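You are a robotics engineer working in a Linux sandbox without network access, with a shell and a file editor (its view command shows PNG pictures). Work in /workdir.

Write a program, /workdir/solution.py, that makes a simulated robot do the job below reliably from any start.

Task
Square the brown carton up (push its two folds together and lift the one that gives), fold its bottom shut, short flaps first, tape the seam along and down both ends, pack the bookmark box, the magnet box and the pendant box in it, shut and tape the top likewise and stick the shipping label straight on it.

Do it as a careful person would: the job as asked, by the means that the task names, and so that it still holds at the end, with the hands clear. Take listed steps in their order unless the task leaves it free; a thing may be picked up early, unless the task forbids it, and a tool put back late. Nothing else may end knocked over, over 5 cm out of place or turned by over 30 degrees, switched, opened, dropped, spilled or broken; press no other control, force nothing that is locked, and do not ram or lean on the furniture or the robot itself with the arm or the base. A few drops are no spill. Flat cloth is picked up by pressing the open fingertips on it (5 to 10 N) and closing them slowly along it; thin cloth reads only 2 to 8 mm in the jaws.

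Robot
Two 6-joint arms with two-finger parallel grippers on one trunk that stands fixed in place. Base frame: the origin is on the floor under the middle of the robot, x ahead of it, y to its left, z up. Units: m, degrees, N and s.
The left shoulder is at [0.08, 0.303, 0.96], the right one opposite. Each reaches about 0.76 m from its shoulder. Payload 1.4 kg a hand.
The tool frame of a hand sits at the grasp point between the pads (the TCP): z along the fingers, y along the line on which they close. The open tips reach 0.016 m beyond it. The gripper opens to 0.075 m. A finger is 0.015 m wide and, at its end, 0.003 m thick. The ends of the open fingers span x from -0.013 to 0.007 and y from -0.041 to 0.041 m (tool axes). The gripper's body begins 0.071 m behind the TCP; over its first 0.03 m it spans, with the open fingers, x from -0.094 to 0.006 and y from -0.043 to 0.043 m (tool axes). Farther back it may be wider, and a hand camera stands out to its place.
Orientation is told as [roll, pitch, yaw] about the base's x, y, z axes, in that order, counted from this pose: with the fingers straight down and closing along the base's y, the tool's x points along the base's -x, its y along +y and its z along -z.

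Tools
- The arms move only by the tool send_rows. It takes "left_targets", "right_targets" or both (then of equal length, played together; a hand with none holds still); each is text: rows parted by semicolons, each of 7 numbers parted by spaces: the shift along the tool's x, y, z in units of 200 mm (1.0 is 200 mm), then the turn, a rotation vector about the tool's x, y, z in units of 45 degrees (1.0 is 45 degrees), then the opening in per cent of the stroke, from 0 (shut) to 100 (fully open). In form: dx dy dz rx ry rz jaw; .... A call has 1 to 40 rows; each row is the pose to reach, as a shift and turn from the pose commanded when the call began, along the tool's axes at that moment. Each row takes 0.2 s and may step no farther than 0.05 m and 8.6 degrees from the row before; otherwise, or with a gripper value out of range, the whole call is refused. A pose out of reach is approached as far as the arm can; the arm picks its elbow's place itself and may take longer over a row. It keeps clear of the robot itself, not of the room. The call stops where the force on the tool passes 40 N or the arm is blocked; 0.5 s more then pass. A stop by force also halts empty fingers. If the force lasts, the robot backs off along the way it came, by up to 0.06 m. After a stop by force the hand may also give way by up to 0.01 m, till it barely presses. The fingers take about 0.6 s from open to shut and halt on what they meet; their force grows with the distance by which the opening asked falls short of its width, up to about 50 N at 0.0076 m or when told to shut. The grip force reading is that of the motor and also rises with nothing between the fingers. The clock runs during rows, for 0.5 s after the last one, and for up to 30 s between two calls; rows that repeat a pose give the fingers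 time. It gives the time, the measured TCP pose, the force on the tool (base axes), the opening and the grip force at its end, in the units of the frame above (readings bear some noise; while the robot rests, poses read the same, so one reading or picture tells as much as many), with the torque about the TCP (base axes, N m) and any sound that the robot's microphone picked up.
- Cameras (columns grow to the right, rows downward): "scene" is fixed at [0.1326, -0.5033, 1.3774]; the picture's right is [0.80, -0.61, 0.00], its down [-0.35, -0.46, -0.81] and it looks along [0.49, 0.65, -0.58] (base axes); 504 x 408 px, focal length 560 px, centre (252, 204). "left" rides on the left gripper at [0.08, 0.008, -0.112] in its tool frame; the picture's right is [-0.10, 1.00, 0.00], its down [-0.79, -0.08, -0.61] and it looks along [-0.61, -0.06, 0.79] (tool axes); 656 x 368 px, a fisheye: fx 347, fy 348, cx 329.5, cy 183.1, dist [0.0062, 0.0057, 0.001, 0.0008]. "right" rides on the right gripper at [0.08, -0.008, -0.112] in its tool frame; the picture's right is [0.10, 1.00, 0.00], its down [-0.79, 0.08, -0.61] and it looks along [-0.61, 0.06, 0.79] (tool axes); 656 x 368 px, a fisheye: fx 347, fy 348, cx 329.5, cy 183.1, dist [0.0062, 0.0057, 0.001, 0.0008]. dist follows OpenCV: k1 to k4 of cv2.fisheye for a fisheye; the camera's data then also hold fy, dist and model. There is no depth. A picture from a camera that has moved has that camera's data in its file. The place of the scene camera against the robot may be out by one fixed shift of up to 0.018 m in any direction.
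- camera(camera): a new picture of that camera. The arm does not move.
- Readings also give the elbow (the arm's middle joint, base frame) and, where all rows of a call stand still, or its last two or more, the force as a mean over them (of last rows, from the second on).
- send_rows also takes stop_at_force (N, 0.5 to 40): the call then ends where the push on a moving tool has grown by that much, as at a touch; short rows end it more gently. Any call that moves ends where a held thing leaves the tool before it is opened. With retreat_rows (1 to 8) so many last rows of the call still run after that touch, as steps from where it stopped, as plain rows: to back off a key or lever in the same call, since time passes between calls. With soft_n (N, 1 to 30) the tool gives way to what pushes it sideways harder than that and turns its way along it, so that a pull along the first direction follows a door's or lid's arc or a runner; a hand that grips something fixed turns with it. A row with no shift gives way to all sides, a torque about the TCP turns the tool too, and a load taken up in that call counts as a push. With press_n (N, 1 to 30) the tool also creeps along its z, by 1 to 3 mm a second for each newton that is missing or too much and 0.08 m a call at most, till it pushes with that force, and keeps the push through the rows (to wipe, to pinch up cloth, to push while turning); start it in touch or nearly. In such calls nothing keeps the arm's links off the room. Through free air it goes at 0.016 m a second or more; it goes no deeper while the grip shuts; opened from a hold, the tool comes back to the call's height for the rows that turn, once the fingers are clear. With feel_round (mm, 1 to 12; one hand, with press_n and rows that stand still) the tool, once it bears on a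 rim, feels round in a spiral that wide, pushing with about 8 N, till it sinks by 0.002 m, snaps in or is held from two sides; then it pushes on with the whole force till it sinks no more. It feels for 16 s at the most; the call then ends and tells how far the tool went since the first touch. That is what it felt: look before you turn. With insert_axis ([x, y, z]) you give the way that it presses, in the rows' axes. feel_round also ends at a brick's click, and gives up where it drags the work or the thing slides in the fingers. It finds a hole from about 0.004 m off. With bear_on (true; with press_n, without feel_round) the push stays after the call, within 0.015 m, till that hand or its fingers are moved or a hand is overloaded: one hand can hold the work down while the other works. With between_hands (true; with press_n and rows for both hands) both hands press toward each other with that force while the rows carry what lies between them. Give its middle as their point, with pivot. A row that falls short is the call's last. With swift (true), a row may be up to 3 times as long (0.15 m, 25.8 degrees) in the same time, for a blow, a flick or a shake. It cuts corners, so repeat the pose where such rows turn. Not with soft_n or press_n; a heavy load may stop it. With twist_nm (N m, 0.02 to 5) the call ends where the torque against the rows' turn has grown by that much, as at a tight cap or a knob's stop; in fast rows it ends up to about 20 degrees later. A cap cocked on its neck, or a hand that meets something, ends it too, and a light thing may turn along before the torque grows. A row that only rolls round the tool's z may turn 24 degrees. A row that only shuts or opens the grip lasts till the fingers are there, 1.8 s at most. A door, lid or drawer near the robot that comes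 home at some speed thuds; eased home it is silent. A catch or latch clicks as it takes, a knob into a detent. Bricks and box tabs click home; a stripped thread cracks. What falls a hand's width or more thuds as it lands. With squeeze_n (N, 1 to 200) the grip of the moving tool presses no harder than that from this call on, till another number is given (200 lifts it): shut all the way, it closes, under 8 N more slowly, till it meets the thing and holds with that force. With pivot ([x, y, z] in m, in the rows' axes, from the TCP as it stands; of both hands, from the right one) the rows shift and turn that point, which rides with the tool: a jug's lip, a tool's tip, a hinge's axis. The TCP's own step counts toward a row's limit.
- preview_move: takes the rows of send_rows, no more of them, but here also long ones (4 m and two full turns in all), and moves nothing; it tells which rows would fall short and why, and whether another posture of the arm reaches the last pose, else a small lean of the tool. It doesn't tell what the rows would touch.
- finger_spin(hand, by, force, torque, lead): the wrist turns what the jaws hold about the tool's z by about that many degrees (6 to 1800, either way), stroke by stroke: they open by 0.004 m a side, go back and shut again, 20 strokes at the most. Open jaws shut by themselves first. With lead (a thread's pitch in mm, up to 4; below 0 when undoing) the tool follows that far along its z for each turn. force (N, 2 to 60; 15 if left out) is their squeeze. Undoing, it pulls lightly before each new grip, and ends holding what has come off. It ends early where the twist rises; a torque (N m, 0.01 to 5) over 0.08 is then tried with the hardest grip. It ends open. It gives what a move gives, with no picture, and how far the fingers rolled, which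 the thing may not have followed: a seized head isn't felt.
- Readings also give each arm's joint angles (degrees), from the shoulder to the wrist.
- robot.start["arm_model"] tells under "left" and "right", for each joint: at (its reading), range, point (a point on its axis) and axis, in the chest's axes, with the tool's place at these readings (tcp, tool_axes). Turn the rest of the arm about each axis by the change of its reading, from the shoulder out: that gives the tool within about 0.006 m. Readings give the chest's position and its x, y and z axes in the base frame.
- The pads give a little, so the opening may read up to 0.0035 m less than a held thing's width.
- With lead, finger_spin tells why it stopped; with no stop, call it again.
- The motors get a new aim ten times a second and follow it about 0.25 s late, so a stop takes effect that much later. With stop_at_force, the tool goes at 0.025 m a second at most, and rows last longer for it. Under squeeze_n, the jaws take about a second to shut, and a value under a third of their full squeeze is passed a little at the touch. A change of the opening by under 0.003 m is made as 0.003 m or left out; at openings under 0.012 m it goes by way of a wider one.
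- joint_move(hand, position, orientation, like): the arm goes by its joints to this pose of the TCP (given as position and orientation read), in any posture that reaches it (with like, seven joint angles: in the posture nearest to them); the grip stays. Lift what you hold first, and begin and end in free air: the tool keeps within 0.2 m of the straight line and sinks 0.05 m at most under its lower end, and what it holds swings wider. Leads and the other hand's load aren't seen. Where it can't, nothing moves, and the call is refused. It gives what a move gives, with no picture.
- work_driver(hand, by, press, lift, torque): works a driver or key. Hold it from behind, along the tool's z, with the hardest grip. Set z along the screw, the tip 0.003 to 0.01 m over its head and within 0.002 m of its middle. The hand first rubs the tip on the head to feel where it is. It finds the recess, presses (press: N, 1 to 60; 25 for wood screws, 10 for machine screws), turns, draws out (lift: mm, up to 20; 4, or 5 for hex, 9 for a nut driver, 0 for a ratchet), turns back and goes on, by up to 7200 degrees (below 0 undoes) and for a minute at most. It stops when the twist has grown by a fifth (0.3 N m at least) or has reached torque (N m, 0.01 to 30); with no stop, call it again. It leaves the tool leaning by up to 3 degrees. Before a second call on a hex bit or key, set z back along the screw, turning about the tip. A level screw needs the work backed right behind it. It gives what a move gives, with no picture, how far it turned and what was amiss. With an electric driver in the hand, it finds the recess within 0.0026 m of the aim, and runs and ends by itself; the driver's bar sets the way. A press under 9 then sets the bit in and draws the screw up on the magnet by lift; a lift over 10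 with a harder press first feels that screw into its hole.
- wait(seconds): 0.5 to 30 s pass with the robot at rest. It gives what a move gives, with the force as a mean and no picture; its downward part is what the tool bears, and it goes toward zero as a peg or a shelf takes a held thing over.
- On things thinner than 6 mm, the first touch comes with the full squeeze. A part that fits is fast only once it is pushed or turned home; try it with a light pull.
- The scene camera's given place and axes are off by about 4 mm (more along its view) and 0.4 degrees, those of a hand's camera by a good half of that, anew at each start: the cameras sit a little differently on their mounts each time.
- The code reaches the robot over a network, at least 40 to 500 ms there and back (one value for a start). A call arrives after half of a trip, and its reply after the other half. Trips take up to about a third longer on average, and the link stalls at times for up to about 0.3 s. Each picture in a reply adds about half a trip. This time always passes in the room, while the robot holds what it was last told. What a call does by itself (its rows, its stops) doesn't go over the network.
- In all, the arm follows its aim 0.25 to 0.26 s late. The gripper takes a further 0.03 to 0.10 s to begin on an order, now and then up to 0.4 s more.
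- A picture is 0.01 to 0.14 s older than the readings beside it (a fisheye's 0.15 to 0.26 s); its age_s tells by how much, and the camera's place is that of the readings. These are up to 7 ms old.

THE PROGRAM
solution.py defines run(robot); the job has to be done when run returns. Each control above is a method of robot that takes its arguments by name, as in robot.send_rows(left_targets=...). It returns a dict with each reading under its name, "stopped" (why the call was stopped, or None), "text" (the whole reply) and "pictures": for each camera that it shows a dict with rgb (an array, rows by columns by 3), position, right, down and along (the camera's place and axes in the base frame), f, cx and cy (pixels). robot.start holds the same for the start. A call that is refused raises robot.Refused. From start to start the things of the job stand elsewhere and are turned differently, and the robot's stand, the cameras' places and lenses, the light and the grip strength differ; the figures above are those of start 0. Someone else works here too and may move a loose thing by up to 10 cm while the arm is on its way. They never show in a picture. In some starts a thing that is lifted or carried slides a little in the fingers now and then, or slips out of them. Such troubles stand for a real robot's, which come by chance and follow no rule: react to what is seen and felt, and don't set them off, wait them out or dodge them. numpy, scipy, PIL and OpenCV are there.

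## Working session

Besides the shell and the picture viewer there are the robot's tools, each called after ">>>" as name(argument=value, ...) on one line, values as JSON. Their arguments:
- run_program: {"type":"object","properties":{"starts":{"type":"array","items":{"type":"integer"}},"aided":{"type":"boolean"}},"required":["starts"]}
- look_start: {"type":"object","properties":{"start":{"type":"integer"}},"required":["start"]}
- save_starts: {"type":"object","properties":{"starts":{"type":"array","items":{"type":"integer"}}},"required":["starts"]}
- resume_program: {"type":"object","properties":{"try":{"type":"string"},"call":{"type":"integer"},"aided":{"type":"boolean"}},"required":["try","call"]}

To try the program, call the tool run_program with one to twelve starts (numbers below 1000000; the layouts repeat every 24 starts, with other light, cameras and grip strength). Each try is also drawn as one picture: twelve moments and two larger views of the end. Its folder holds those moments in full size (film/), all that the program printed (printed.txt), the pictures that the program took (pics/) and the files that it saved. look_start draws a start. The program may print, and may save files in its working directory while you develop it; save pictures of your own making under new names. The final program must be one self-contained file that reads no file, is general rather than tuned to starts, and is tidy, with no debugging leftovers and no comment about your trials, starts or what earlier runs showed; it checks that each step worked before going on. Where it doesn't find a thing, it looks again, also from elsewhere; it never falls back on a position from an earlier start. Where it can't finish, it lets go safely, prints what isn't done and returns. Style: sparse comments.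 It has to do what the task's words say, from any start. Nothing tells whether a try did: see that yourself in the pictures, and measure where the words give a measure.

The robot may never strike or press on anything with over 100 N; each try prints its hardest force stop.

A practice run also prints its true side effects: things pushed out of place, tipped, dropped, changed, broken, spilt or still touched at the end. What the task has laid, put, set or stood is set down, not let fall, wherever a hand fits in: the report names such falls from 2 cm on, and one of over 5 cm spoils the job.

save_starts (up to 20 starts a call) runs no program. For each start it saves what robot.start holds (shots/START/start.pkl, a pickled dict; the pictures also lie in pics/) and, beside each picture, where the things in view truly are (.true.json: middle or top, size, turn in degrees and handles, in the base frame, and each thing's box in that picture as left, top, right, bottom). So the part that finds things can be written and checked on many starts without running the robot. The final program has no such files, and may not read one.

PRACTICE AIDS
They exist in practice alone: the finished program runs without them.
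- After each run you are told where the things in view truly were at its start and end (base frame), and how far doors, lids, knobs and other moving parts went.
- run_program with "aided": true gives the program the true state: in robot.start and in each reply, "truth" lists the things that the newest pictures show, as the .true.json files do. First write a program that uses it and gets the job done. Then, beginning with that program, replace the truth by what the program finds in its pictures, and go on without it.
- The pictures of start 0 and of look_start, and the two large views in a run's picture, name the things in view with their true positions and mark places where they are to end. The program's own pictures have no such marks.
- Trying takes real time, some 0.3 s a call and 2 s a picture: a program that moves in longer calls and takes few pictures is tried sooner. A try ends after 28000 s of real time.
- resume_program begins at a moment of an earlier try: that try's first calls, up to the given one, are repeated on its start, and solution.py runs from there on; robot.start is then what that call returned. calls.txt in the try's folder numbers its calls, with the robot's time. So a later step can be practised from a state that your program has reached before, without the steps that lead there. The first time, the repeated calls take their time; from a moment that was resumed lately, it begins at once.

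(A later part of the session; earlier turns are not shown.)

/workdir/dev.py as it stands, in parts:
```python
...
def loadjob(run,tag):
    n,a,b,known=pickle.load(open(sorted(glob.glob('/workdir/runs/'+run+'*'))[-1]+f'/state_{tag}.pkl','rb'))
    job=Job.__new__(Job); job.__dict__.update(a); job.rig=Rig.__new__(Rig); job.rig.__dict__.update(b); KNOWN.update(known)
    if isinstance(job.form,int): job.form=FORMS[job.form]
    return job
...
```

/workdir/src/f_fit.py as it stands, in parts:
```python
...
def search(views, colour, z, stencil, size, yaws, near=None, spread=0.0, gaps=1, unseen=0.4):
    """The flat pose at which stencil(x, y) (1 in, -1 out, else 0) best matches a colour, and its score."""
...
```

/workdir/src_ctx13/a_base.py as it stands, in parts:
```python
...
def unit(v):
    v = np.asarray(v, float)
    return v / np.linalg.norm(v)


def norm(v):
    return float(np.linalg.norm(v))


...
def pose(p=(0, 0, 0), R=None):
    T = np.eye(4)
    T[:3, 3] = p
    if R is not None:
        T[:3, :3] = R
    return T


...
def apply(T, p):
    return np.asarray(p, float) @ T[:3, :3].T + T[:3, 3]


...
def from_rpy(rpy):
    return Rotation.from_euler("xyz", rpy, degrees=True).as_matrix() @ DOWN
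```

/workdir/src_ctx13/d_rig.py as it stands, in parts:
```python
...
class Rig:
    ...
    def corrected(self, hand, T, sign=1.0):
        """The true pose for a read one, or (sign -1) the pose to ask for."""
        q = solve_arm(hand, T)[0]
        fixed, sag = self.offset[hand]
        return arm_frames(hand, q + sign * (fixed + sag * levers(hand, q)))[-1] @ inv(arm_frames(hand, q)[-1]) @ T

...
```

```bash
cd /workdir && echo "--- 29"; sed -n '/^-- 2/,$p' runs/068_start29/log.txt | cut -c1-150 | grep -v "^\[#" | awk '{$1=$1};1' | tail -32; echo "--- 44"; sed -n '/^-- 4/,/^-- 5/p' runs/068_start44/log.txt | cut -c1-150 | awk '{$1=$1};1'; echo "--- 43";  sed -n '/^-- 6/,$p' runs/068_start43/log.txt | cut -c1-150 | awk '{$1=$1};1' | head -50
```

```text
--- 29
lW=9
lW=9
lW=35
lW=88
lW=87
lW=86
fit right [-10.7 5.5 0.9 -2.4 -4.4] 0.82
fit left [ 6.3 -1.6 -0.2 -2.5 -3.1] 0.83
carton true-in-frame [-2. -3. 79.] yaw -0.8 z-axis [0. 0. 1.] lW=92 | b -3 2 -0.6 | m -4 4 0.0 | p -5 3 1.4 | gun 1 4 0.5
cpu 4
== 2 done at call 162, 269 s
-- 3 standing it bottom up 14:05:01
carton true-in-frame [ 6. -12. 156.] yaw 9.0 z-axis [0.91 0.01 0.41] lW=83 | b -3 2 -0.6 | m -4 4 0.0 | p -5 3 1.4 | gun 1 4 0.5
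fit right [ 1. 10.4 9.7 13. -2.6] 0.96
fit left [ 1.9 7.2 10.4 14.7 -2.2] 0.96
fit right [-1. 58.4 10.2 -8.8 0.5] 0.42
fit left [-9.9 57.9 13.1 9.9 -0.2] 0.36
merits [np.float64(1.92), np.float64(0.78)]
carton true-in-frame [ 3. 12. 126.] yaw 9.3 z-axis [0.98 0.18 0. ] lW=76 | b -3 2 -0.6 | m -4 4 0.0 | p -5 3 1.4 | gun 1 4 0.5
fit left [ 1.5 1.2 0.3 14.8 1.7] 0.81
fit right [ 21.6 1.5 -0.2 -10.5 -2.8] 0.81
fit left [ 0.3 4.7 6.7 13.4 0.5] 1.02
fit right [ 0.5 1.5 -0.3 10.4 -1.7] 0.88
fit left [ 1.7 9.2 6.4 13.5 0.5] 0.99
fit right [-0.2 1. -0.5 10.6 -1.2] 0.85
Traceback (most recent call last):
File "/workdir/dev.py", line 94, in devrun
File "/workdir/src/m_job.py", line 419, in attempt
File "/workdir/src/m_job.py", line 206, in stand_up
File "/workdir/src/m_job.py", line 221, in settle
dev.Failed: the carton does not stay in its place
carton true-in-frame [ 3. 9. 126.] yaw 2.3 z-axis [1. 0.06 0. ] lW=83 | b -3 2 -0.6 | m -4 4 0.0 | p -5 3 1.4 | gun 1 4 0.5
--- 44
-- 4 shutting its bottom 14:06:07
[#170 308s] short | l p=[ 0.401 -0.051 0.881] e=[ 7. -20. 10.] F=[ 1.4 -5.5 9.8] o=0.0 | r p=[ 0.415 -0.211 0.882] e=[ 2. 16. 8.] F=[-0.9 8.4 1
lb=143 lW=87 rb=145
goal 12 F [3. 3.] [13. 12.] kb=8 fb=8 lb=87 lW=88 rb=88
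goal 24 F [2. 2.] [19. 18.] kb=14 fb=14 lb=87 lW=88 rb=88
goal 30 F [2.7 2.9] [23. 23.] kb=19 fb=17 lb=87 lW=88 rb=88
goal 32 F [4. 4.2] [26. 29.] kb=24 fb=20 lb=87 lW=88 rb=88
goal 35 F [4.8 4.4] [28. 31.] kb=26 fb=22 lb=87 lW=88 rb=88
goal 37 F [5.9 4.9] [34. 33.] kb=27 fb=27 lb=87 lW=88 rb=88
goal 42 F [5.9 5.1] [38. 35.] kb=27 fb=32 lb=88 lW=88 rb=88
goal 44 F [6.4 6.2] [41. 41.] kb=32 fb=35 lb=88 lW=88 rb=88
goal 50 F [6.4 6.2] [46. 45.] kb=35 fb=42 lb=88 lW=88 rb=88
goal 54 F [6.8 6.8] [52. 51.] kb=40 fb=47 lb=88 lW=88 rb=88
goal 63 F [6.5 6.7] [61. 59.] kb=46 fb=58 lb=89 lW=88 rb=88
goal 71 F [6.3 6.9] [70. 65.] kb=49 fb=67 lb=89 lW=88 rb=89
goal 77 F [6. 7.6] [75. 70.] kb=50 kt=-2 fb=72 ft=3 lb=89 lW=88 rb=89
goal 82 F [6. 8.6] [80. 74.] kb=48 kt=-4 fb=77 ft=5 lb=89 lW=88 rb=89
goal 86 F [6. 9.8] [91. 88.] kb=30 kt=-2 fb=87 ft=4 lb=90 lW=88 rb=89
fit left [-15.5 -56.9 -18.3 0. -0. ] 0.83
fit right [-4.4 11.5 -1.1 -0. -1.7] 0.81
fit left [ 3.8 5.1 0.6 0. -1.5] 0.95
fit right [-6.5 -0.4 -0.9 0. -1.3] 0.85
fit left [ 4.8 0.2 -0.5 0. -2.3] 1.03
fit right [-6.8 1.6 -0.9 -0. -1.9] 0.97
carton true-in-frame [ -7. 5. 126.] yaw 0.9 z-axis [1. 0.02 0. ] kb=25 fb=51 lb=87 lW=90 rb=88 | b 2 -3 -0.8 | m -2 -6 -1.5 | p 1 -9 -1.7 | gu
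cpu 9
== 4 done at call 232, 393 s
-- 5 taping its bottom 14:09:41
--- 43
-- 6 turning it over 14:13:32
carton true-in-frame [ 0. -3. 123.] yaw 0.9 z-axis [-0.35 0.05 -0.93] kb=90 fb=90 lb=90 lW=87 rb=90 | b 0 9 1.7 | m 2 6 0.5 | p 3 13 1.3 | gun 1
fit right [ -1.5 -14.1 2.5 0. -1.5] 0.34
fit left [-10.6 -18.9 4.2 -0. -5.1] 0.62
tape right 6/15 [0.313 0.32 0.495 0.399]
tape right 0/5 [0.367 0.366 0.368 0.372]
tape left 2/15 [0.385 0.398 0.365 0.376]
tape left 0/8 [0.388 0.387 0.39 0.394]
fit right [-10.2 3.6 5.5 -0. -1.2] 0.55
fit left [-11.2 -6.3 6.3 0. -1.5] 0.80
tape right 15/15 [0.278 0.731 0.552 0.148]
tape left 0/15 [0.385 0.418 0.406 0.375]
fit right [ -2.3 -13.7 2. 0. -1.2] 0.39
fit left [-10.6 -18.8 4.3 0. -5.2] 0.63
tape right 0/0
tape left 0/15 [0.381 0.374 0.356 0.371]
merits [np.float64(0.89), np.float64(2.35), np.float64(1.02)]
carton true-in-frame [-10. 17. 78.] yaw 2.1 z-axis [ 0. -0. -1.] kb=90 fb=90 lb=90 lW=88 rb=90 | b 0 9 1.7 | m 2 6 0.5 | p 3 13 1.3 | gun 15 14 1
fit left [-6.2 -2. -1.6 0. -1.8] 0.73
fit right [-3.7 -4. -2.1 0. -2.8] 0.96
carton true-in-frame [ 24. -29. 86.] yaw -6.1 z-axis [-0.97 0.03 0.26] kb=90 fb=90 lb=90 lW=88 rb=90 | b 0 9 1.7 | m 2 6 0.5 | p 3 13 1.3 | gun
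fit right [ -9.2 -66.2 -1.4 0. -3.2] 0.86
fit left [ 2. -65.6 -1.4 0. -3.5] 0.87
tape right 0/12 [0.344 0.327 0.322 0.322]
tape right 4/4 [0.362 0.349 0.586 0.34 ]
tape left 0/15 [0.388 0.38 0.383 0.381]
tape left 6/9 [0.4 0.531 0.453 0.297]
fit right [-21.9 -55.9 -1.4 0. -1.4] 0.84
fit left [ 13.8 -55.2 -0.6 0. 0.1] 0.68
tape right 0/15 [0.327 0.325 0.328 0.327]
tape left 0/15 [0.38 0.373 0.384 0.387]
fit right [ -7.6 -66.3 -1.4 0. -3.2] 0.89
fit left [ 1.2 -66.2 -1.7 0. -3.1] 0.81
tape right 0/0
tape left 2/8 [0.385 0.462 0.465 0.375]
merits [np.float64(2.59), np.float64(1.52), np.float64(1.95)]
carton true-in-frame [ 8. -79. 52.] yaw -2.8 z-axis [-1. 0.03 0. ] kb=90 fb=90 lb=90 lW=88 rb=90 | b 0 9 1.7 | m 2 6 0.5 | p 3 13 1.3 | gun
fit left [ 3.9 -4.7 5.6 -0. 1.1] 0.56
fit left [ 3.3 5.9 -5.4 0. -4.7] 0.85
fit right [-10.7 -7.7 -6. 0. -1.4] 0.55
fit right [ 4.7 5.4 6.3 0. -3.4] 0.88
carton true-in-frame [ 5. 58. 104.] yaw -0.1 z-axis [-0.62 0. 0.78] kb=90 fb=90 lb=90 lt=4 lW=88 rb=90 rt=2 | b 0 9 1.7 | m 2 6 0.5 | p 3 13
fit right [ -9.3 -65. -0.3 0. -2.8] 0.76
fit left [ 0.3 -62.5 -0.1 0. -3.8] 0.88
tape right 1/12 [0.345 0.322 0.33 0.317]
tape right 4/4 [0.356 0.424 0.562 0.321]
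tape left 0/15 [0.39 0.382 0.379 0.382]
tape left 6/8 [0.393 0.523 0.444 0.276]
fit right [-22. -54.6 -0.4 -0. -0.9] 0.79
fit left [ 11.7 -52.3 0.9 0. -0.2] 0.72
```

```bash
cd /workdir && cat src/d_rig.py | sed -n 1,140p; grep -n "def pushing" -A22 src/b_arm.py; cat tx.py
```

```text
# ---------------------------------------------------------------- motion

class Rig:
    """Both arms, moved by absolute poses."""

    def __init__(self, robot):
        self.robot = robot
        self.cmd, self.asked, self.at, self.read, self.cast = {}, {}, {}, {}, {}
        self.offset = {h: np.zeros((2, 6)) for h in HANDS}
        self.mount = {c: np.eye(4) for c in HANDS + ("scene",)}
        self.held, self.gentle, self.heard = dict.fromkeys(HANDS, 0.0), set(), ""
        self.take(robot.start)
        self.resync(*HANDS)
        self.jaw = {h: self.opening(h) for h in HANDS}

    def resync(self, *hands):
        for h in hands:
            self.cmd[h], self.asked[h] = self.at[h].copy(), self.read[h].copy()

    def corrected(self, hand, T, sign=1.0):
        """The true pose for a read one, or (sign -1) the pose to ask for."""
        q = solve_arm(hand, T)[0]
        fixed, sag = self.offset[hand]
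        return arm_frames(hand, q + sign * (fixed + sag * levers(hand, q)))[-1] @ inv(arm_frames(hand, q)[-1]) @ T

    def recount(self):
        self.cmd = {h: self.corrected(h, self.asked[h]) for h in HANDS}
        self.take(self.last)

    def take(self, reply):
        if "left_position" in reply:
            self.last = reply
            self.heard += str(reply.get("heard") or "")
            for h in HANDS:
                self.read[h] = pose(reply[h + "_position"], from_rpy(reply[h + "_orientation"]))
                self.at[h] = self.corrected(h, self.read[h])
        return reply

    def opening(self, hand):
        return float(self.last[hand + "_opening"])

    def check_grips(self):
        for h, width in self.held.items():
            if self.jaw[h] == 0 and self.opening(h) < max(width - 0.005, width / 3):
                self.held[h] = 0.0
                self.resync(*HANDS)
                raise Slipped(f"the {h} hand has lost its load")

    def force(self, hand):
        return np.array(self.last[hand + "_force"], float)

    def look(self, camera, data=None):
        if data is None:
            data = self.robot.camera(camera=camera)["pictures"][camera]
        view = View(data, self.cast.get(camera))
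        self.cast.setdefault(camera, view.cast)
        view.name, view.given, view.read = camera, view.T.copy(), self.read.get(camera)
        if camera in HANDS:
            for part in hand_hulls(self.opening(camera)):
                view.hide_hull(apply(view.read, part))
        self.repose(view)
        for h in HANDS:
            if h != camera:
                view.hide_balls(arm_balls(h, self.at[h], self.opening(h)))
                view.hide_hull(apply(self.at[h], np.vstack(hand_hulls(self.opening(h)))))
        return view

    def repose(self, view):
        view.T = view.given @ self.mount[view.name]
        if view.name in HANDS:
            view.T = self.corrected(view.name, view.read) @ inv(view.read) @ view.T

    def wait(self, seconds):
        self.take(self.robot.wait(seconds=seconds))

    def play(self, tracks, **options):
        """Send per-hand lists of (pose, opening), one entry a row."""
        emptied = {h for h in self.gentle & set(tracks) if not self.held[h]}
        if emptied:
            options, self.gentle = {"squeeze_n": 200, **options}, self.gentle - emptied
        n = max(len(t) for t in tracks.values())
        tracks = {h: list(t) + [t[-1]] * (n - len(t)) for h, t in tracks.items()}
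        size = math.ceil(n / math.ceil(n / 40))
        for first in range(0, n, size):
            args, ends = {}, {}
            for h, track in tracks.items():
                rows, ask, back = [], self.asked[h], inv(self.asked[h])
                for T, jaw in track[first:first + size]:
                    if room(h, self.corrected(h, T, -1)) < 0: print("OUT OF REACH", h, solve_arm(h, T)[0].round())  # DEBUG
                    goal = within_reach(h, self.corrected(h, T, -1))
                    ask = blend(ask, goal, 1 / max(1.0, *np.divide(gap(ask, goal), (0.049, 8.5))))
                    D = back @ ask
                    row = [*D[:3, 3] / 0.2, *np.degrees(logm(D[:3, :3])) / 45, np.clip(jaw / STROKE * 100, 0, 100)]
                    rows.append(" ".join(f"{v:.5f}" for v in row))
                args[h + "_targets"], ends[h] = "; ".join(rows), (T, ask, jaw)
            reply = self.take(self.robot.send_rows(**args, **options))
            for h, end in ends.items():
                self.cmd[h], self.asked[h], self.jaw[h] = end
            self.check_grips()
            if reply["stopped"]:
                self.wait(0.5)
                self.resync(*HANDS)
                return reply["stopped"]
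            short = [h for h in HANDS if f"{h} hand out of reach" in reply["text"]]
            if short:
                self.resync(*short)
                return "out of reach"
        return None

    def move(self, speed=0.12, turn=35.0, hold=0, jaw=None, options=None, **paths):
        """Lead hands through lists of poses; lists of equal length are kept in step."""
        paths = {h: [self.cmd[h]] + (p if isinstance(p, list) else [p]) for h, p in paths.items()}
        legs = max(len(p) for p in paths.values())
        paths = {h: p + [p[-1]] * (legs - len(p)) for h, p in paths.items()}
        cost = [0.0]
        for i in range(1, legs):
            gaps = np.array([gap(p[i - 1], p[i]) for p in paths.values()])
            cost.append(cost[-1] + max(1e-6, (gaps / (min(speed * 0.2, 0.045), min(turn * 0.2, 8.0))).max()))
        n = max(1, math.ceil(cost[-1]))
        marks = np.interp(np.arange(1, n + 1) * cost[-1] / n, cost, np.arange(legs))
        tracks = {}
        for h, p in paths.items():
            want = jaw.get(h, self.jaw[h]) if isinstance(jaw, dict) else self.jaw[h] if jaw is None else jaw
            tracks[h] = []
            for m in marks:
                i = min(int(m), legs - 2)
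                tracks[h].append((blend(p[i], p[i + 1], m - i), want))
            tracks[h] += [tracks[h][-1]] * hold
        return self.play(tracks, **(options or {}))

    def grip(self, hand, squeeze):
        """Shut the jaws with this force; returns their opening."""
        self.play({hand: [(self.cmd[hand], 0.0)] * 7}, squeeze_n=squeeze)
        self.held[hand] = self.opening(hand)
        self.gentle.add(hand)
        return self.held[hand]

    def release(self, hand, width):
        self.play({hand: [(self.cmd[hand], width)] * 3})
        self.held[hand] = 0.0
82:def pushing(hand, T, *loads):
83-    """The pose to ask for so that the soft arm stays at T while it exerts each (force, point)."""
84-    wrench = np.zeros(6)
85-    for load in loads:
86-        force, point = load if isinstance(load, tuple) else (load, T[:3, 3])
87-        wrench += np.r_[force, np.cross(point - T[:3, 3], force)]
88-    q = solve_arm(hand, T)[0]
89-    give = np.degrees(jacobian(hand, q).T @ wrench / STIFFNESS)
90-    return arm_frames(hand, q + give)[-1] @ inv(arm_frames(hand, q)[-1]) @ T
import sys,re,glob
R=sorted(glob.glob('/workdir/runs/'+sys.argv[1]+'*'))[-1]; a,b=int(sys.argv[2]),int(sys.argv[3])
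for blk in re.split(r'(?m)^#',open(R+'/texts.txt').read())[1:]:
    n=int(blk.split()[0])
    if a<=n<=b:
        g=lambda k:(re.search(k+r': (.*)',blk) or [0,''])[1].replace(', ',' ')
        print(n,g('t'),'L',g('left_position'),g('left_force'),g('left_opening'),'R',g('right_position'),g('right_orientation'),g('right_force'),g('right_opening'),g('heard'),(re.search('stopped.{60}',blk) or [''])[0])
```

```bash
cd /workdir && cat > t63.py <<'E'
from dev import *
import re
def reads(R):
    out={}
    for blk in re.split(r'(?m)^#',open(R+'/texts.txt').read())[1:]:
        g=lambda k:eval(re.search(k+r': (.*)',blk)[1])
        out[int(blk.split()[0])]={h:(pose(g(h+'_position'),from_rpy(g(h+'_orientation'))),np.array(g(h+'_force'))) for h in HANDS}
    return out
if __name__=='__main__':
  for s in (26,27,29,32,34,40,41,43,44,45,47):
    R=f'runs/068_start{s}'; rd=reads(R); log=open(R+'/log.txt').read()
    for step in (3,6):
        m=re.search(rf'== {step-1} done at call (\d+)',log)
        if not m: continue
        a=int(m[1]); m=re.search(rf'== {step} done at call (\d+)',log); b=int(m[1]) if m else a+45
        job=loadjob(f'068_start{s}',str(step-1)); line=''
        for n in range(a,b):
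            if n not in rd: continue
            t={h:apply(job.rig.corrected(h,rd[n][h][0]),TIP) for h in HANDS}; d=t['right']-t['left']; u=unit(d)
            if 0.2<norm(d)<0.24 and abs(d[2])<0.02: line+=' [%.0f %.1f %.1f]'%(norm(d)*1000,-rd[n]['left'][1]@u,rd[n]['right'][1]@u)
        print(s,step,line[:170])
E
python3 t63.py
```

```text
26 3  [226 6.9 6.5] [227 4.1 2.2] [226 3.7 4.4] [228 0.5 -0.2]
26 6  [226 5.4 5.0] [228 3.9 3.7] [228 4.4 3.5] [230 2.3 0.2] [226 5.4 5.4] [227 4.9 3.8] [227 3.1 3.6] [228 1.7 5.5]
27 3  [227 4.3 3.8] [226 5.8 2.9] [225 2.9 2.2] [227 1.8 0.3]
27 6  [227 5.1 3.3] [226 5.0 1.8] [226 5.4 3.6] [229 0.7 0.9] [226 5.6 5.6] [226 3.5 3.5] [226 3.5 3.6] [228 1.4 1.4]
29 3  [227 3.4 4.7] [228 3.8 2.7] [223 2.1 1.9] [224 2.6 1.2] [224 7.2 5.9] [225 5.8 5.5] [228 0.6 0.6] [224 6.4 5.0] [224 6.7 4.3] [227 2.2 1.0]
32 3  [224 4.7 6.8] [224 5.1 2.9] [224 3.4 3.1] [226 -0.1 0.5]
32 6  [224 6.4 5.0] [225 4.3 2.5] [225 4.7 3.0] [227 1.5 1.4] [225 6.0 4.1] [224 5.0 3.0] [223 4.4 4.6] [226 2.0 3.9]
34 3  [226 4.4 4.2] [207 0.3 0.5] [208 -0.9 1.0] [222 -0.3 0.4] [224 6.7 5.6] [226 4.8 4.8] [226 5.8 5.1] [229 0.5 1.8]
34 6  [226 5.7 4.1] [226 5.7 3.4] [226 5.0 4.2] [229 1.9 0.8] [226 3.9 4.5] [226 4.2 2.9] [226 3.6 2.8] [229 1.2 1.5] [209 -1.0 -0.2] [209 -1.4 0.3]
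40 3  [227 5.1 6.9] [228 3.8 3.5] [228 4.7 4.6] [231 0.8 1.8]
40 6  [228 5.6 6.0] [228 5.0 2.8] [228 4.3 3.9] [230 1.3 -0.2] [228 5.5 6.7] [228 3.2 3.8] [227 4.9 4.7] [230 1.1 2.3]
41 3  [229 7.0 6.6] [230 5.2 3.3] [229 4.8 4.9] [231 1.7 1.9]
41 6  [230 6.4 5.6] [229 4.6 4.1] [229 4.6 4.8] [231 0.5 2.7] [229 5.5 6.2] [229 4.7 3.8] [228 4.4 4.6] [230 3.4 7.0]
43 3  [225 3.2 3.9] [226 3.6 0.9] [224 2.2 2.8] [226 3.2 1.6]
43 6  [225 5.6 5.7] [224 4.8 3.7] [203 0.8 5.1] [201 3.1 11.7] [225 4.2 2.5] [224 4.6 2.8] [224 6.0 5.3] [226 1.5 0.6]
44 3  [224 5.0 3.9] [225 4.6 3.6] [226 1.9 1.4] [228 1.3 -0.7]
45 3  [225 6.1 5.5] [226 5.1 3.5] [226 2.7 3.7] [228 1.4 1.3]
45 6  [226 4.7 3.3] [226 3.1 3.1] [225 5.6 4.3] [227 1.6 1.6] [225 3.8 4.4] [226 4.4 4.5] [225 3.3 4.4] [227 0.9 3.4]
47 3  [226 5.7 4.5] [226 4.0 2.9] [225 3.2 4.2] [227 0.2 0.6]
47 6  [227 4.2 4.6] [226 4.6 2.8] [226 2.9 3.4] [228 1.7 1.1] [226 5.9 6.4] [226 3.5 4.2] [225 4.2 4.8] [227 3.5 7.1]
```

```bash
cd /workdir && for s in 26 27 32 34 40 41 43 45 47; do echo -n "$s: "; sed -n '/^-- 6/,/^== 6/p' runs/068_start$s/log.txt | grep -E "true-in-frame|fit" | head -19 | sed -E 's/.*true-in-frame (\[[^]]*\]) yaw ([^ ]*) z-axis \[ *([^ ]*) .*/T\1z\3/; s/.*fit (.)[a-z]* \[ *([^ ]*) +([^ ]*) +([^ ]*) .*/\1(\2,\3)/' | tr -d '\n' | tr -s ' ' | sed -E 's/\. /,/g' | cut -c1-330; echo; done; python3 - <<'E'
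import re
print(re.findall(r'== \d done at call \d+',open('/workdir/runs/068_start43/log.txt').read()))
E
ls runs/068_start43/pics | grep png | sort -n | tail -42 | head -16 | tr '\n' ' '
```

```text
26: T[-21,44,130.]z0.12r(3.8,-14.7)l(7.8,-12.2)r(1.3,-0.4)l(9.3,1.4)r(7.,-15.2)l(7.8,-12.1)T[-14,44,78.]z0.l(4.3,-0.6)r(-8.8,-1.4)T[-22,-14,90.]z-0.95r(-8.4,-0.6)l(0.6,-0.9)r(-3.9,15.6)l(9.,10.3)r(-7.9,-1.)l(0.2,-1.3)T[-17,6,52.]z-1.l(3.,1.6)

27: T[ -8,8,123.]z-0.39r(0.7,-15.5)l(7.,-13.4)r(2.3,0.2)l(9.5,0.6)r(7.,-16.7)l(6.9,-11.1)T[-1,44,78.]z0.l(2.6,-2.1)r(-9.6,2.6)T[ -7,-14,90.]z-0.97r(-7.,-1.5)l(1.4,-1.5)r(-2.3,17.9)l(9.9,9.5)r(-6.9,-1.4)l(1.2,-2.2)T[-3,7,52.]z-1.l(3.5,1.)

32: T[ 20,8,126.]z-0.2r(6.2,-20.)l(11.3,-14.)r(3.6,-4.4)l(12.,-2.5)r(10.7,-22.2)l(11.3,-13.9)T[24,30,78.]z0.l(6.,2.7)r(-10.4,-4.9)T[ 9,-20,87.]z-0.97r(-5.5,0.1)l(4.,2.)r(-15.7,12.6)l(11.6,11.5)r(-4.6,0.1)l(4.1,1.4)T[19,-3,52.]z-1.l(4.,0.5)

34: T[ -4,15,121.]z-0.17r(1.1,-10.5)l(6.7,-12.)r(1.9,3.)l(8.7,1.6)r(0.6,-10.2)l(6.7,-12.)T[ 5,28,78.]z0.l(4.4,-2.)r(-9.7,0.3)T[ -3,-34,86.]z-0.96r(-7.7,-0.3)l(0.5,-3.1)r(-2.5,18.)l(8.6,7.7)r(-6.9,-0.1)l(0.2,-3.5)T[ 3,-13,52.]z-1.l(3.5,0.9)

40: T[ 8,33,121.]z-0.02r(2.2,-12.7)l(7.6,-11.6)r(1.5,3.2)l(8.,2.3)r(-0.1,-11.5)l(7.5,-11.6)T[15,39,78.]z-0.l(4.9,-2.2)r(-9.2,3.2)T[ 5,-24,85.]z-0.95r(-8.3,0.6)l(1.4,-1.5)r(-18.3,19.2)l(10.1,9.5)r(-8.1,0.8)l(1.4,-1.9)T[11,1,52.]z-1.l(3.3,0.7)

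41: T[ -6,26,121.]z-0.17r(2.5,-12.5)l(5.4,-12.4)r(2.,3.6)l(6.5,0.7)r(6.6,-12.4)l(5.3,-12.4)T[ 3,40,78.]z0.l(4.6,-2.3)r(-7.9,1.9)T[ -5,-18,86.]z-0.96r(-10.,0.5)l(-0.6,-2.3)r(-4.3,19.5)l(5.1,7.8)r(-8.8,0.5)l(-2.2,-2.3)T[-1,3,52.]z-1.l(2.,0.3)

43: T[ 0,-3,123.]z-0.35r(-1.5,-14.1)l(-10.6,-18.9)r(-10.2,3.6)l(-11.2,-6.3)r(-2.3,-13.7)l(-10.6,-18.8)T[-10,17,78.]z0.l(-6.2,-2.)r(-3.7,-4.)T[ 24,-29,86.]z-0.97r(-9.2,-66.2)l(2.,-65.6)r(-21.9,-55.9)l(13.8,-55.2)r(-7.6,-66.3)l(1.2,-66.2)T[ 8,-79,52.]z-1.l(3.9,-4.7)

45: T[-11,15,126.]z-0.37r(4.2,-16.8)l(8.4,-16.1)r(4.3,-1.)l(10.2,-1.6)r(8.7,-17.)l(8.6,-13.3)T[ 2,35,78.]z0.l(3.9,-0.7)r(-7.3,1.8)T[ -8,-24,91.]z-0.94r(-6.3,0.5)l(2.8,-1.7)r(-16.6,12.2)l(11.1,9.8)r(-5.9,0.6)l(2.4,-2.)T[-2,0,52.]z-1.l(3.4,-0.5)

47: T[ -9,19,121.]z-0.38r(1.3,-11.8)l(10.3,-9.7)r(1.4,2.7)l(11.7,4.3)r(0.5,-11.2)l(10.2,-9.7)T[ 6,51,78.]z0.l(6.7,-0.6)r(-13.7,0.1)T[ -4,-12,89.]z-0.96r(-9.6,0.1)l(3.9,-0.2)r(-19.5,18.5)l(2.4,9.8)r(-8.8,-0.4)l(3.3,-0.5)T[ 2,11,52.]z-1.l(4.,1.8)

['== 0 done at call 64', '== 1 done at call 101', '== 2 done at call 155', '== 3 done at call 176', '== 4 done at call 225', '== 5 done at call 272']
239_scene.png 241_scene.png 243_scene.png 245_scene.png 250_left.png 253_right.png 254_scene.png 257_right.png 264_left.png 290_scene.png 297_left.png 300_right.png 304_right.png 305_scene.png 310_scene.png 316_right.png 
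```

```bash
cd /workdir && ls runs/068_start44/pics | grep scene.png | sort -n | awk -F_ '$1>175 && $1<260' | tr '\n' ' '; python3 - <<'E'
import cv2,glob,os,numpy as np
fs=sorted([f for f in glob.glob('/workdir/runs/068_start44/pics/*scene.png') if 185<int(os.path.basename(f).split('_')[0])<245],key=lambda f:int(os.path.basename(f).split('_')[0]))
fs=fs[-16:]; pick=[fs[i] for i in (1,6,9,11,12,13,14,15)]
ims=[cv2.resize(cv2.imread(f)[60:330,110:400],None,fx=1.35,fy=1.35,interpolation=cv2.INTER_CUBIC) for f in pick]
print([os.path.basename(f) for f in pick])
cv2.imwrite('/workdir/v/m.png',np.vstack([np.hstack(ims[:4]),np.hstack(ims[4:])]))
E
sed -n '/^== 3/,/^-- 4/p' runs/068_start44/log.txt | head -2; grep -B3 "^== 3" runs/068_start44/log.txt | cut -c1-170
```

```text
187_scene.png 194_scene.png 200_scene.png 202_scene.png 204_scene.png 206_scene.png 208_scene.png 210_scene.png 212_scene.png 214_scene.png 216_scene.png 218_scene.png 220_scene.png 222_scene.png 224_scene.png 226_scene.png 228_scene.png 257_scene.png ['200_scene.png', '210_scene.png', '216_scene.png', '220_scene.png', '222_scene.png', '224_scene.png', '226_scene.png', '228_scene.png']
== 3 done at call 165, 273 s
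-- 4 shutting its bottom 14:06:07
      fit right [-2.3  2.7 -0.7  4.7 -2.1] 1.01
   carton true-in-frame [ -6.   6. 126.] yaw 0.6 z-axis [1.  0.1 0. ] lW=83 | b 2 -3 -0.8 | m -2 -6 -1.5 | p 1 -9 -1.7 | gun -14 -9 -0.4
   cpu 5
== 3 done at call 165, 273 s
```

View /workdir/v/m.png

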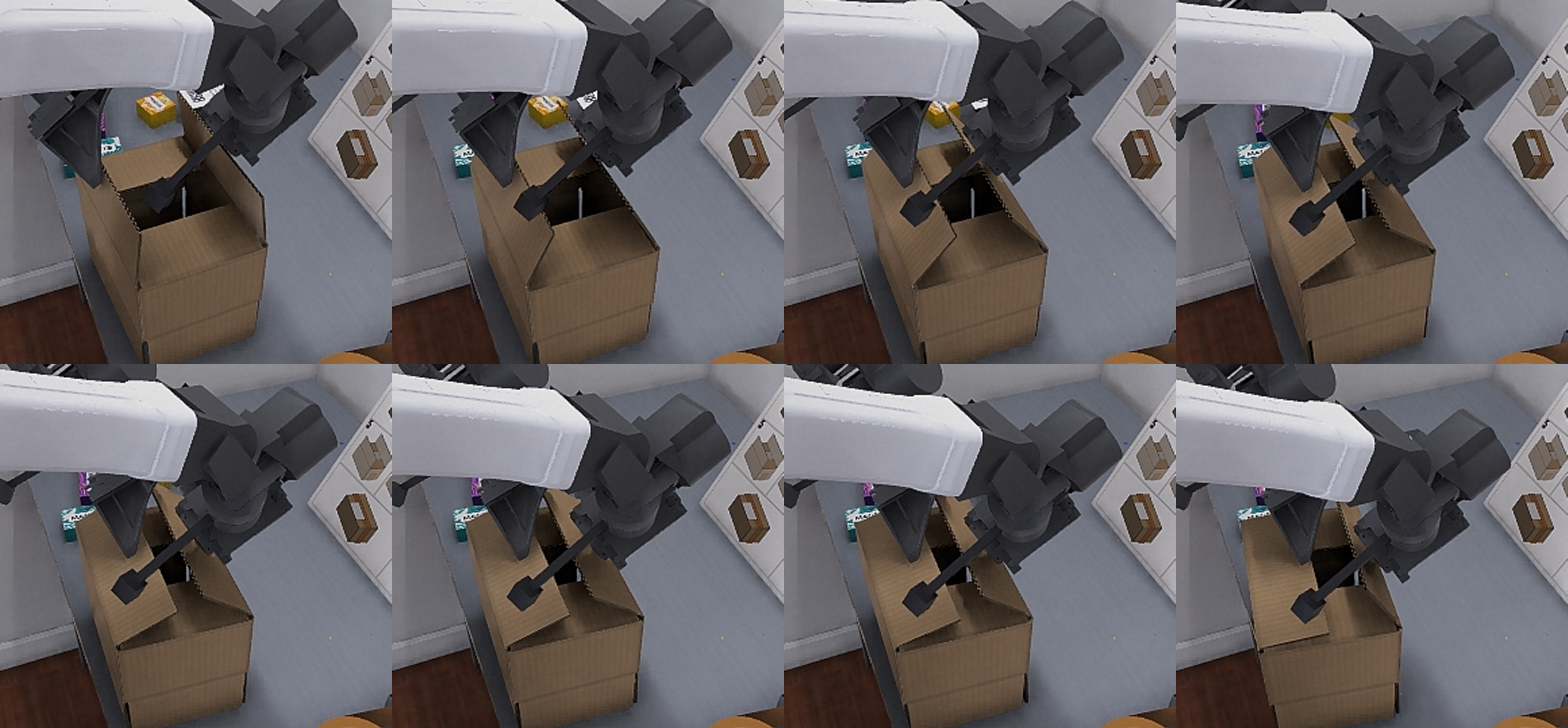

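```bash
cd /workdir && python3 - <<'E'
import re,glob
for R in sorted(glob.glob('runs/06[58]_start*')):
    log=open(R+'/log.txt').read()
    for step,k,f in ((4,'kb','fb'),(10,'kt','ft')):
        m=re.search(rf'-- {step} .*?(?=\n-- |\Z)',log,re.S)
        if not m: continue
        rows=re.findall(r'goal (\d+) F \[ *([\d.]+) +([\d.]+) *\] \[ *(-?\d+)\. +(-?\d+)\.\](.*)',m[0]); out=''
        for want in (30,50,65,78,95):
            r=min(rows,key=lambda r:abs(int(r[3])+int(r[4])-2*want)) if rows else None
            if r:
                g=lambda n:int((re.search(n+r'=(-?\d+)',r[5]) or [0,0])[1])
                out+=' | %2s %+3d %+3d F%.0f,%.0f'%(r[3],g(f)-int(r[3]),g(k)-int(r[4]),float(r[1]),float(r[2]))
        fit=re.search(r'goal[^\n]*\n *fit left +\[ *(\S+) +(\S+) +(\S+)',m[0])
        print(R[5:8],R[14:],k[1],out,'y',fit and fit[2])
E
```

```text
065 26 b  | 29  -6  -6 F5,4 | 51  -4 -11 F6,6 | 70  -4 -12 F6,7 | 75  -5  -7 F6,7 | 91  -9  -5 F6,5 y -5.6
065 27 b  | 29  -5  -6 F5,4 | 49  -5  -7 F6,6 | 63  -4  -5 F6,6 | 77  -5  -4 F6,5 | 87  -7  -4 F7,4 y -2.8
065 27 t  | 28  -2  -8 F3,4 | 47  -6  -7 F6,6 | 67  -6  -5 F7,6 | 76  +0  -8 F7,6 | 90  -2 -11 F7,5 y -2.4
065 28 b  | 29  -7  -5 F5,4 | 47  -7  -5 F7,6 | 63  -5  -3 F7,6 | 72  -4  -2 F6,4 | 89  -5  -4 F6,2 y -0.1
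065 28 t  | 29  -3  -8 F4,5 | 52 -10  -2 F7,7 | 60  -4  -5 F8,7 | 75  +2  -9 F7,6 | 85  -4  -6 F8,5 y -2.4
065 31 b  | 29  -7  -5 F4,5 | 48  -7  -5 F6,6 | 63  -6  -3 F6,6 | 76  -5  -2 F7,5 | 90  -6  -2 F7,4 y 2.5
065 31 t  | 30  -4  -9 F3,4 | 49  -5  -7 F5,7 | 61  -1  -9 F6,7 | 76  +1 -11 F6,6 | 85  -3  -8 F7,5 y -1.5
065 32 b  | 29  -9  -9 F5,4 | 50 -11  -9 F6,6 | 66  -9  -6 F6,5 | 72  -9  -6 F6,5 | 87 -12  -6 F7,3 y 2.8
065 32 t  | 27  -6  -8 F3,4 | 51 -12  -7 F6,6 | 68  -6  -9 F6,6 | 77  -5 -11 F6,6 | 87  -6 -13 F6,5 y -2.8
065 33 b  | 28  -5  -6 F4,4 | 50  -4  -6 F7,6 | 67  -2  -3 F7,5 | 75  -2  -2 F8,4 | 85  -3  -2 F9,4 y 2.9
065 33 t  | 27  -6  -5 F4,6 | 50 -12  +0 F7,7 | 66 -11  +1 F7,7 | 79  +1  -8 F7,6 | 91  -4  -5 F7,6 y -3.2
065 35 b  | 30  -4  -7 F5,4 | 52  -3  -8 F7,6 | 63  -3  -6 F7,6 | 77  -2  -5 F6,5 | 85  -3  -5 F7,4 y -7.8
065 35 t  | 27  -1  -9 F5,5 | 48 -12  -1 F7,6 | 61 -11  -1 F7,6 | 77  -3  -6 F6,6 | 87  -5  -6 F6,6 y -5.2
065 37 b  | 27  -5  -3 F5,4 | 51  -4  -7 F7,6 | 62  -4  -6 F6,6 | 77  -4  -4 F6,4 | 89  -3  -5 F6,3 y -0.6
065 37 t  | 27  -1  -9 F5,5 | 51  -9  -3 F7,6 | 69 -11  -2 F8,6 | 74  -3  -9 F7,6 | 90  -6  -6 F8,5 y -4.9
065 38 b  | 28  -5  -2 F5,4 | 51  -5  -5 F7,6 | 60  -5  -4 F7,6 | 75  -5  -3 F7,4 | 90  -7  -4 F7,2 y -1.8
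065 38 t  | 28  -3  -6 F5,4 | 53 -11  -1 F7,7 | 61  -6  -5 F7,7 | 77  -3  -7 F7,5 | 87  -7  -6 F7,5 y -5.7
068 26 b  | 28  -6  -5 F4,4 | 49  -7  -6 F6,6 | 63  -6  -3 F6,5 | 77  -8  -3 F7,4 | 86 -11  -3 F7,4 y 1.2
068 26 t  | 28  -1 -11 F4,4 | 51  -7  -6 F6,7 | 66  -3  -9 F6,6 | 73  +0 -12 F7,6 | 92  -4 -11 F6,5 y -3.3
068 27 b  | 28  -7  -5 F4,4 | 48  -8  -5 F6,6 | 63  -8  -4 F6,6 | 77  -7  -4 F6,4 | 85  -8  -4 F6,3 y 2.9
068 27 t  | 29  -2  -8 F4,4 | 48  -7  -5 F6,6 | 62  -7  -5 F6,6 | 77  -1  -9 F7,6 | 86  -5  -9 F7,6 y -2.7
068 32 b  | 30  -6  -9 F5,4 | 51  -7 -11 F7,6 | 60  -7 -11 F7,6 | 77  -8  -9 F7,5 | 86 -10  -7 F7,4 y 1.3
068 32 t  | 29  -3 -11 F3,4 | 51 -10  -8 F6,6 | 68  -7 -10 F6,6 | 76  -4 -14 F6,6 | 85  -5 -15 F6,5 y 0.
068 34 b  | 29  -5  -4 F5,5 | 49  -5  -4 F7,6 | 65  -5  -2 F7,5 | 78  -4  -3 F7,4 | 87  -5  -3 F7,4 y 1.6
068 34 t  | 29  -2  -7 F5,4 | 50  -7  -3 F7,6 | 70  -9  -1 F7,6 | 76  -2  -7 F6,5 | 92  -4  -5 F6,4 y -3.7
068 40 b  | 28  -4  -3 F6,5 | 48  -2  -2 F8,6 | 66  -3  -1 F7,4 | 76  -1  -1 F8,4 | 85  -2  -1 F8,4 y 0.5
068 40 t  | 28  +0  -9 F4,5 | 52  -7  +0 F7,7 | 60  -3  -3 F7,7 | 73  +3  -8 F7,6 | 91  -2  -4 F7,4 y -1.7
068 41 b  | 30  -7  -5 F4,4 | 46  -6  -5 F7,7 | 64  -5  -2 F7,6 | 76  -5  -1 F6,4 | 90  -4  -1 F8,4 y -4.9
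068 41 t  | 27  -1  -9 F4,5 | 51  -9  -2 F7,6 | 67  -3  -5 F7,7 | 75  -1  -6 F7,6 | 86  -3  -5 F7,6 y -4.9
068 43 b  | 27  -6  -6 F4,3 | 48 -10  -8 F6,6 | 60  -8  -7 F6,6 | 74  -8  -6 F6,4 | 89 -10  -5 F7,3 y 0.2
068 44 b  | 28  -6  -5 F5,4 | 52  -5 -11 F7,7 | 70  -3 -16 F6,7 | 80  -3 -26 F6,9 | 91  -4 -58 F6,10 y -56.9
068 45 b  | 29  -3  -7 F5,4 | 51  -3 -10 F7,6 | 69  -3  -9 F7,6 | 75  -4  -7 F7,6 | 92  -6  -7 F7,5 y 4.9
068 47 b  | 28  -6  -5 F5,4 | 48  -6  -4 F6,7 | 63  -6  -2 F6,6 | 75  -6  -1 F6,4 | 90  -6  -1 F7,3 y 3.
068 47 t  | 27  -2  -8 F3,4 | 49  -6  -4 F7,6 | 64  -5  -3 F8,6 | 72  +1  -8 F7,6 | 92  -4  -5 F7,4 y -2.2
```

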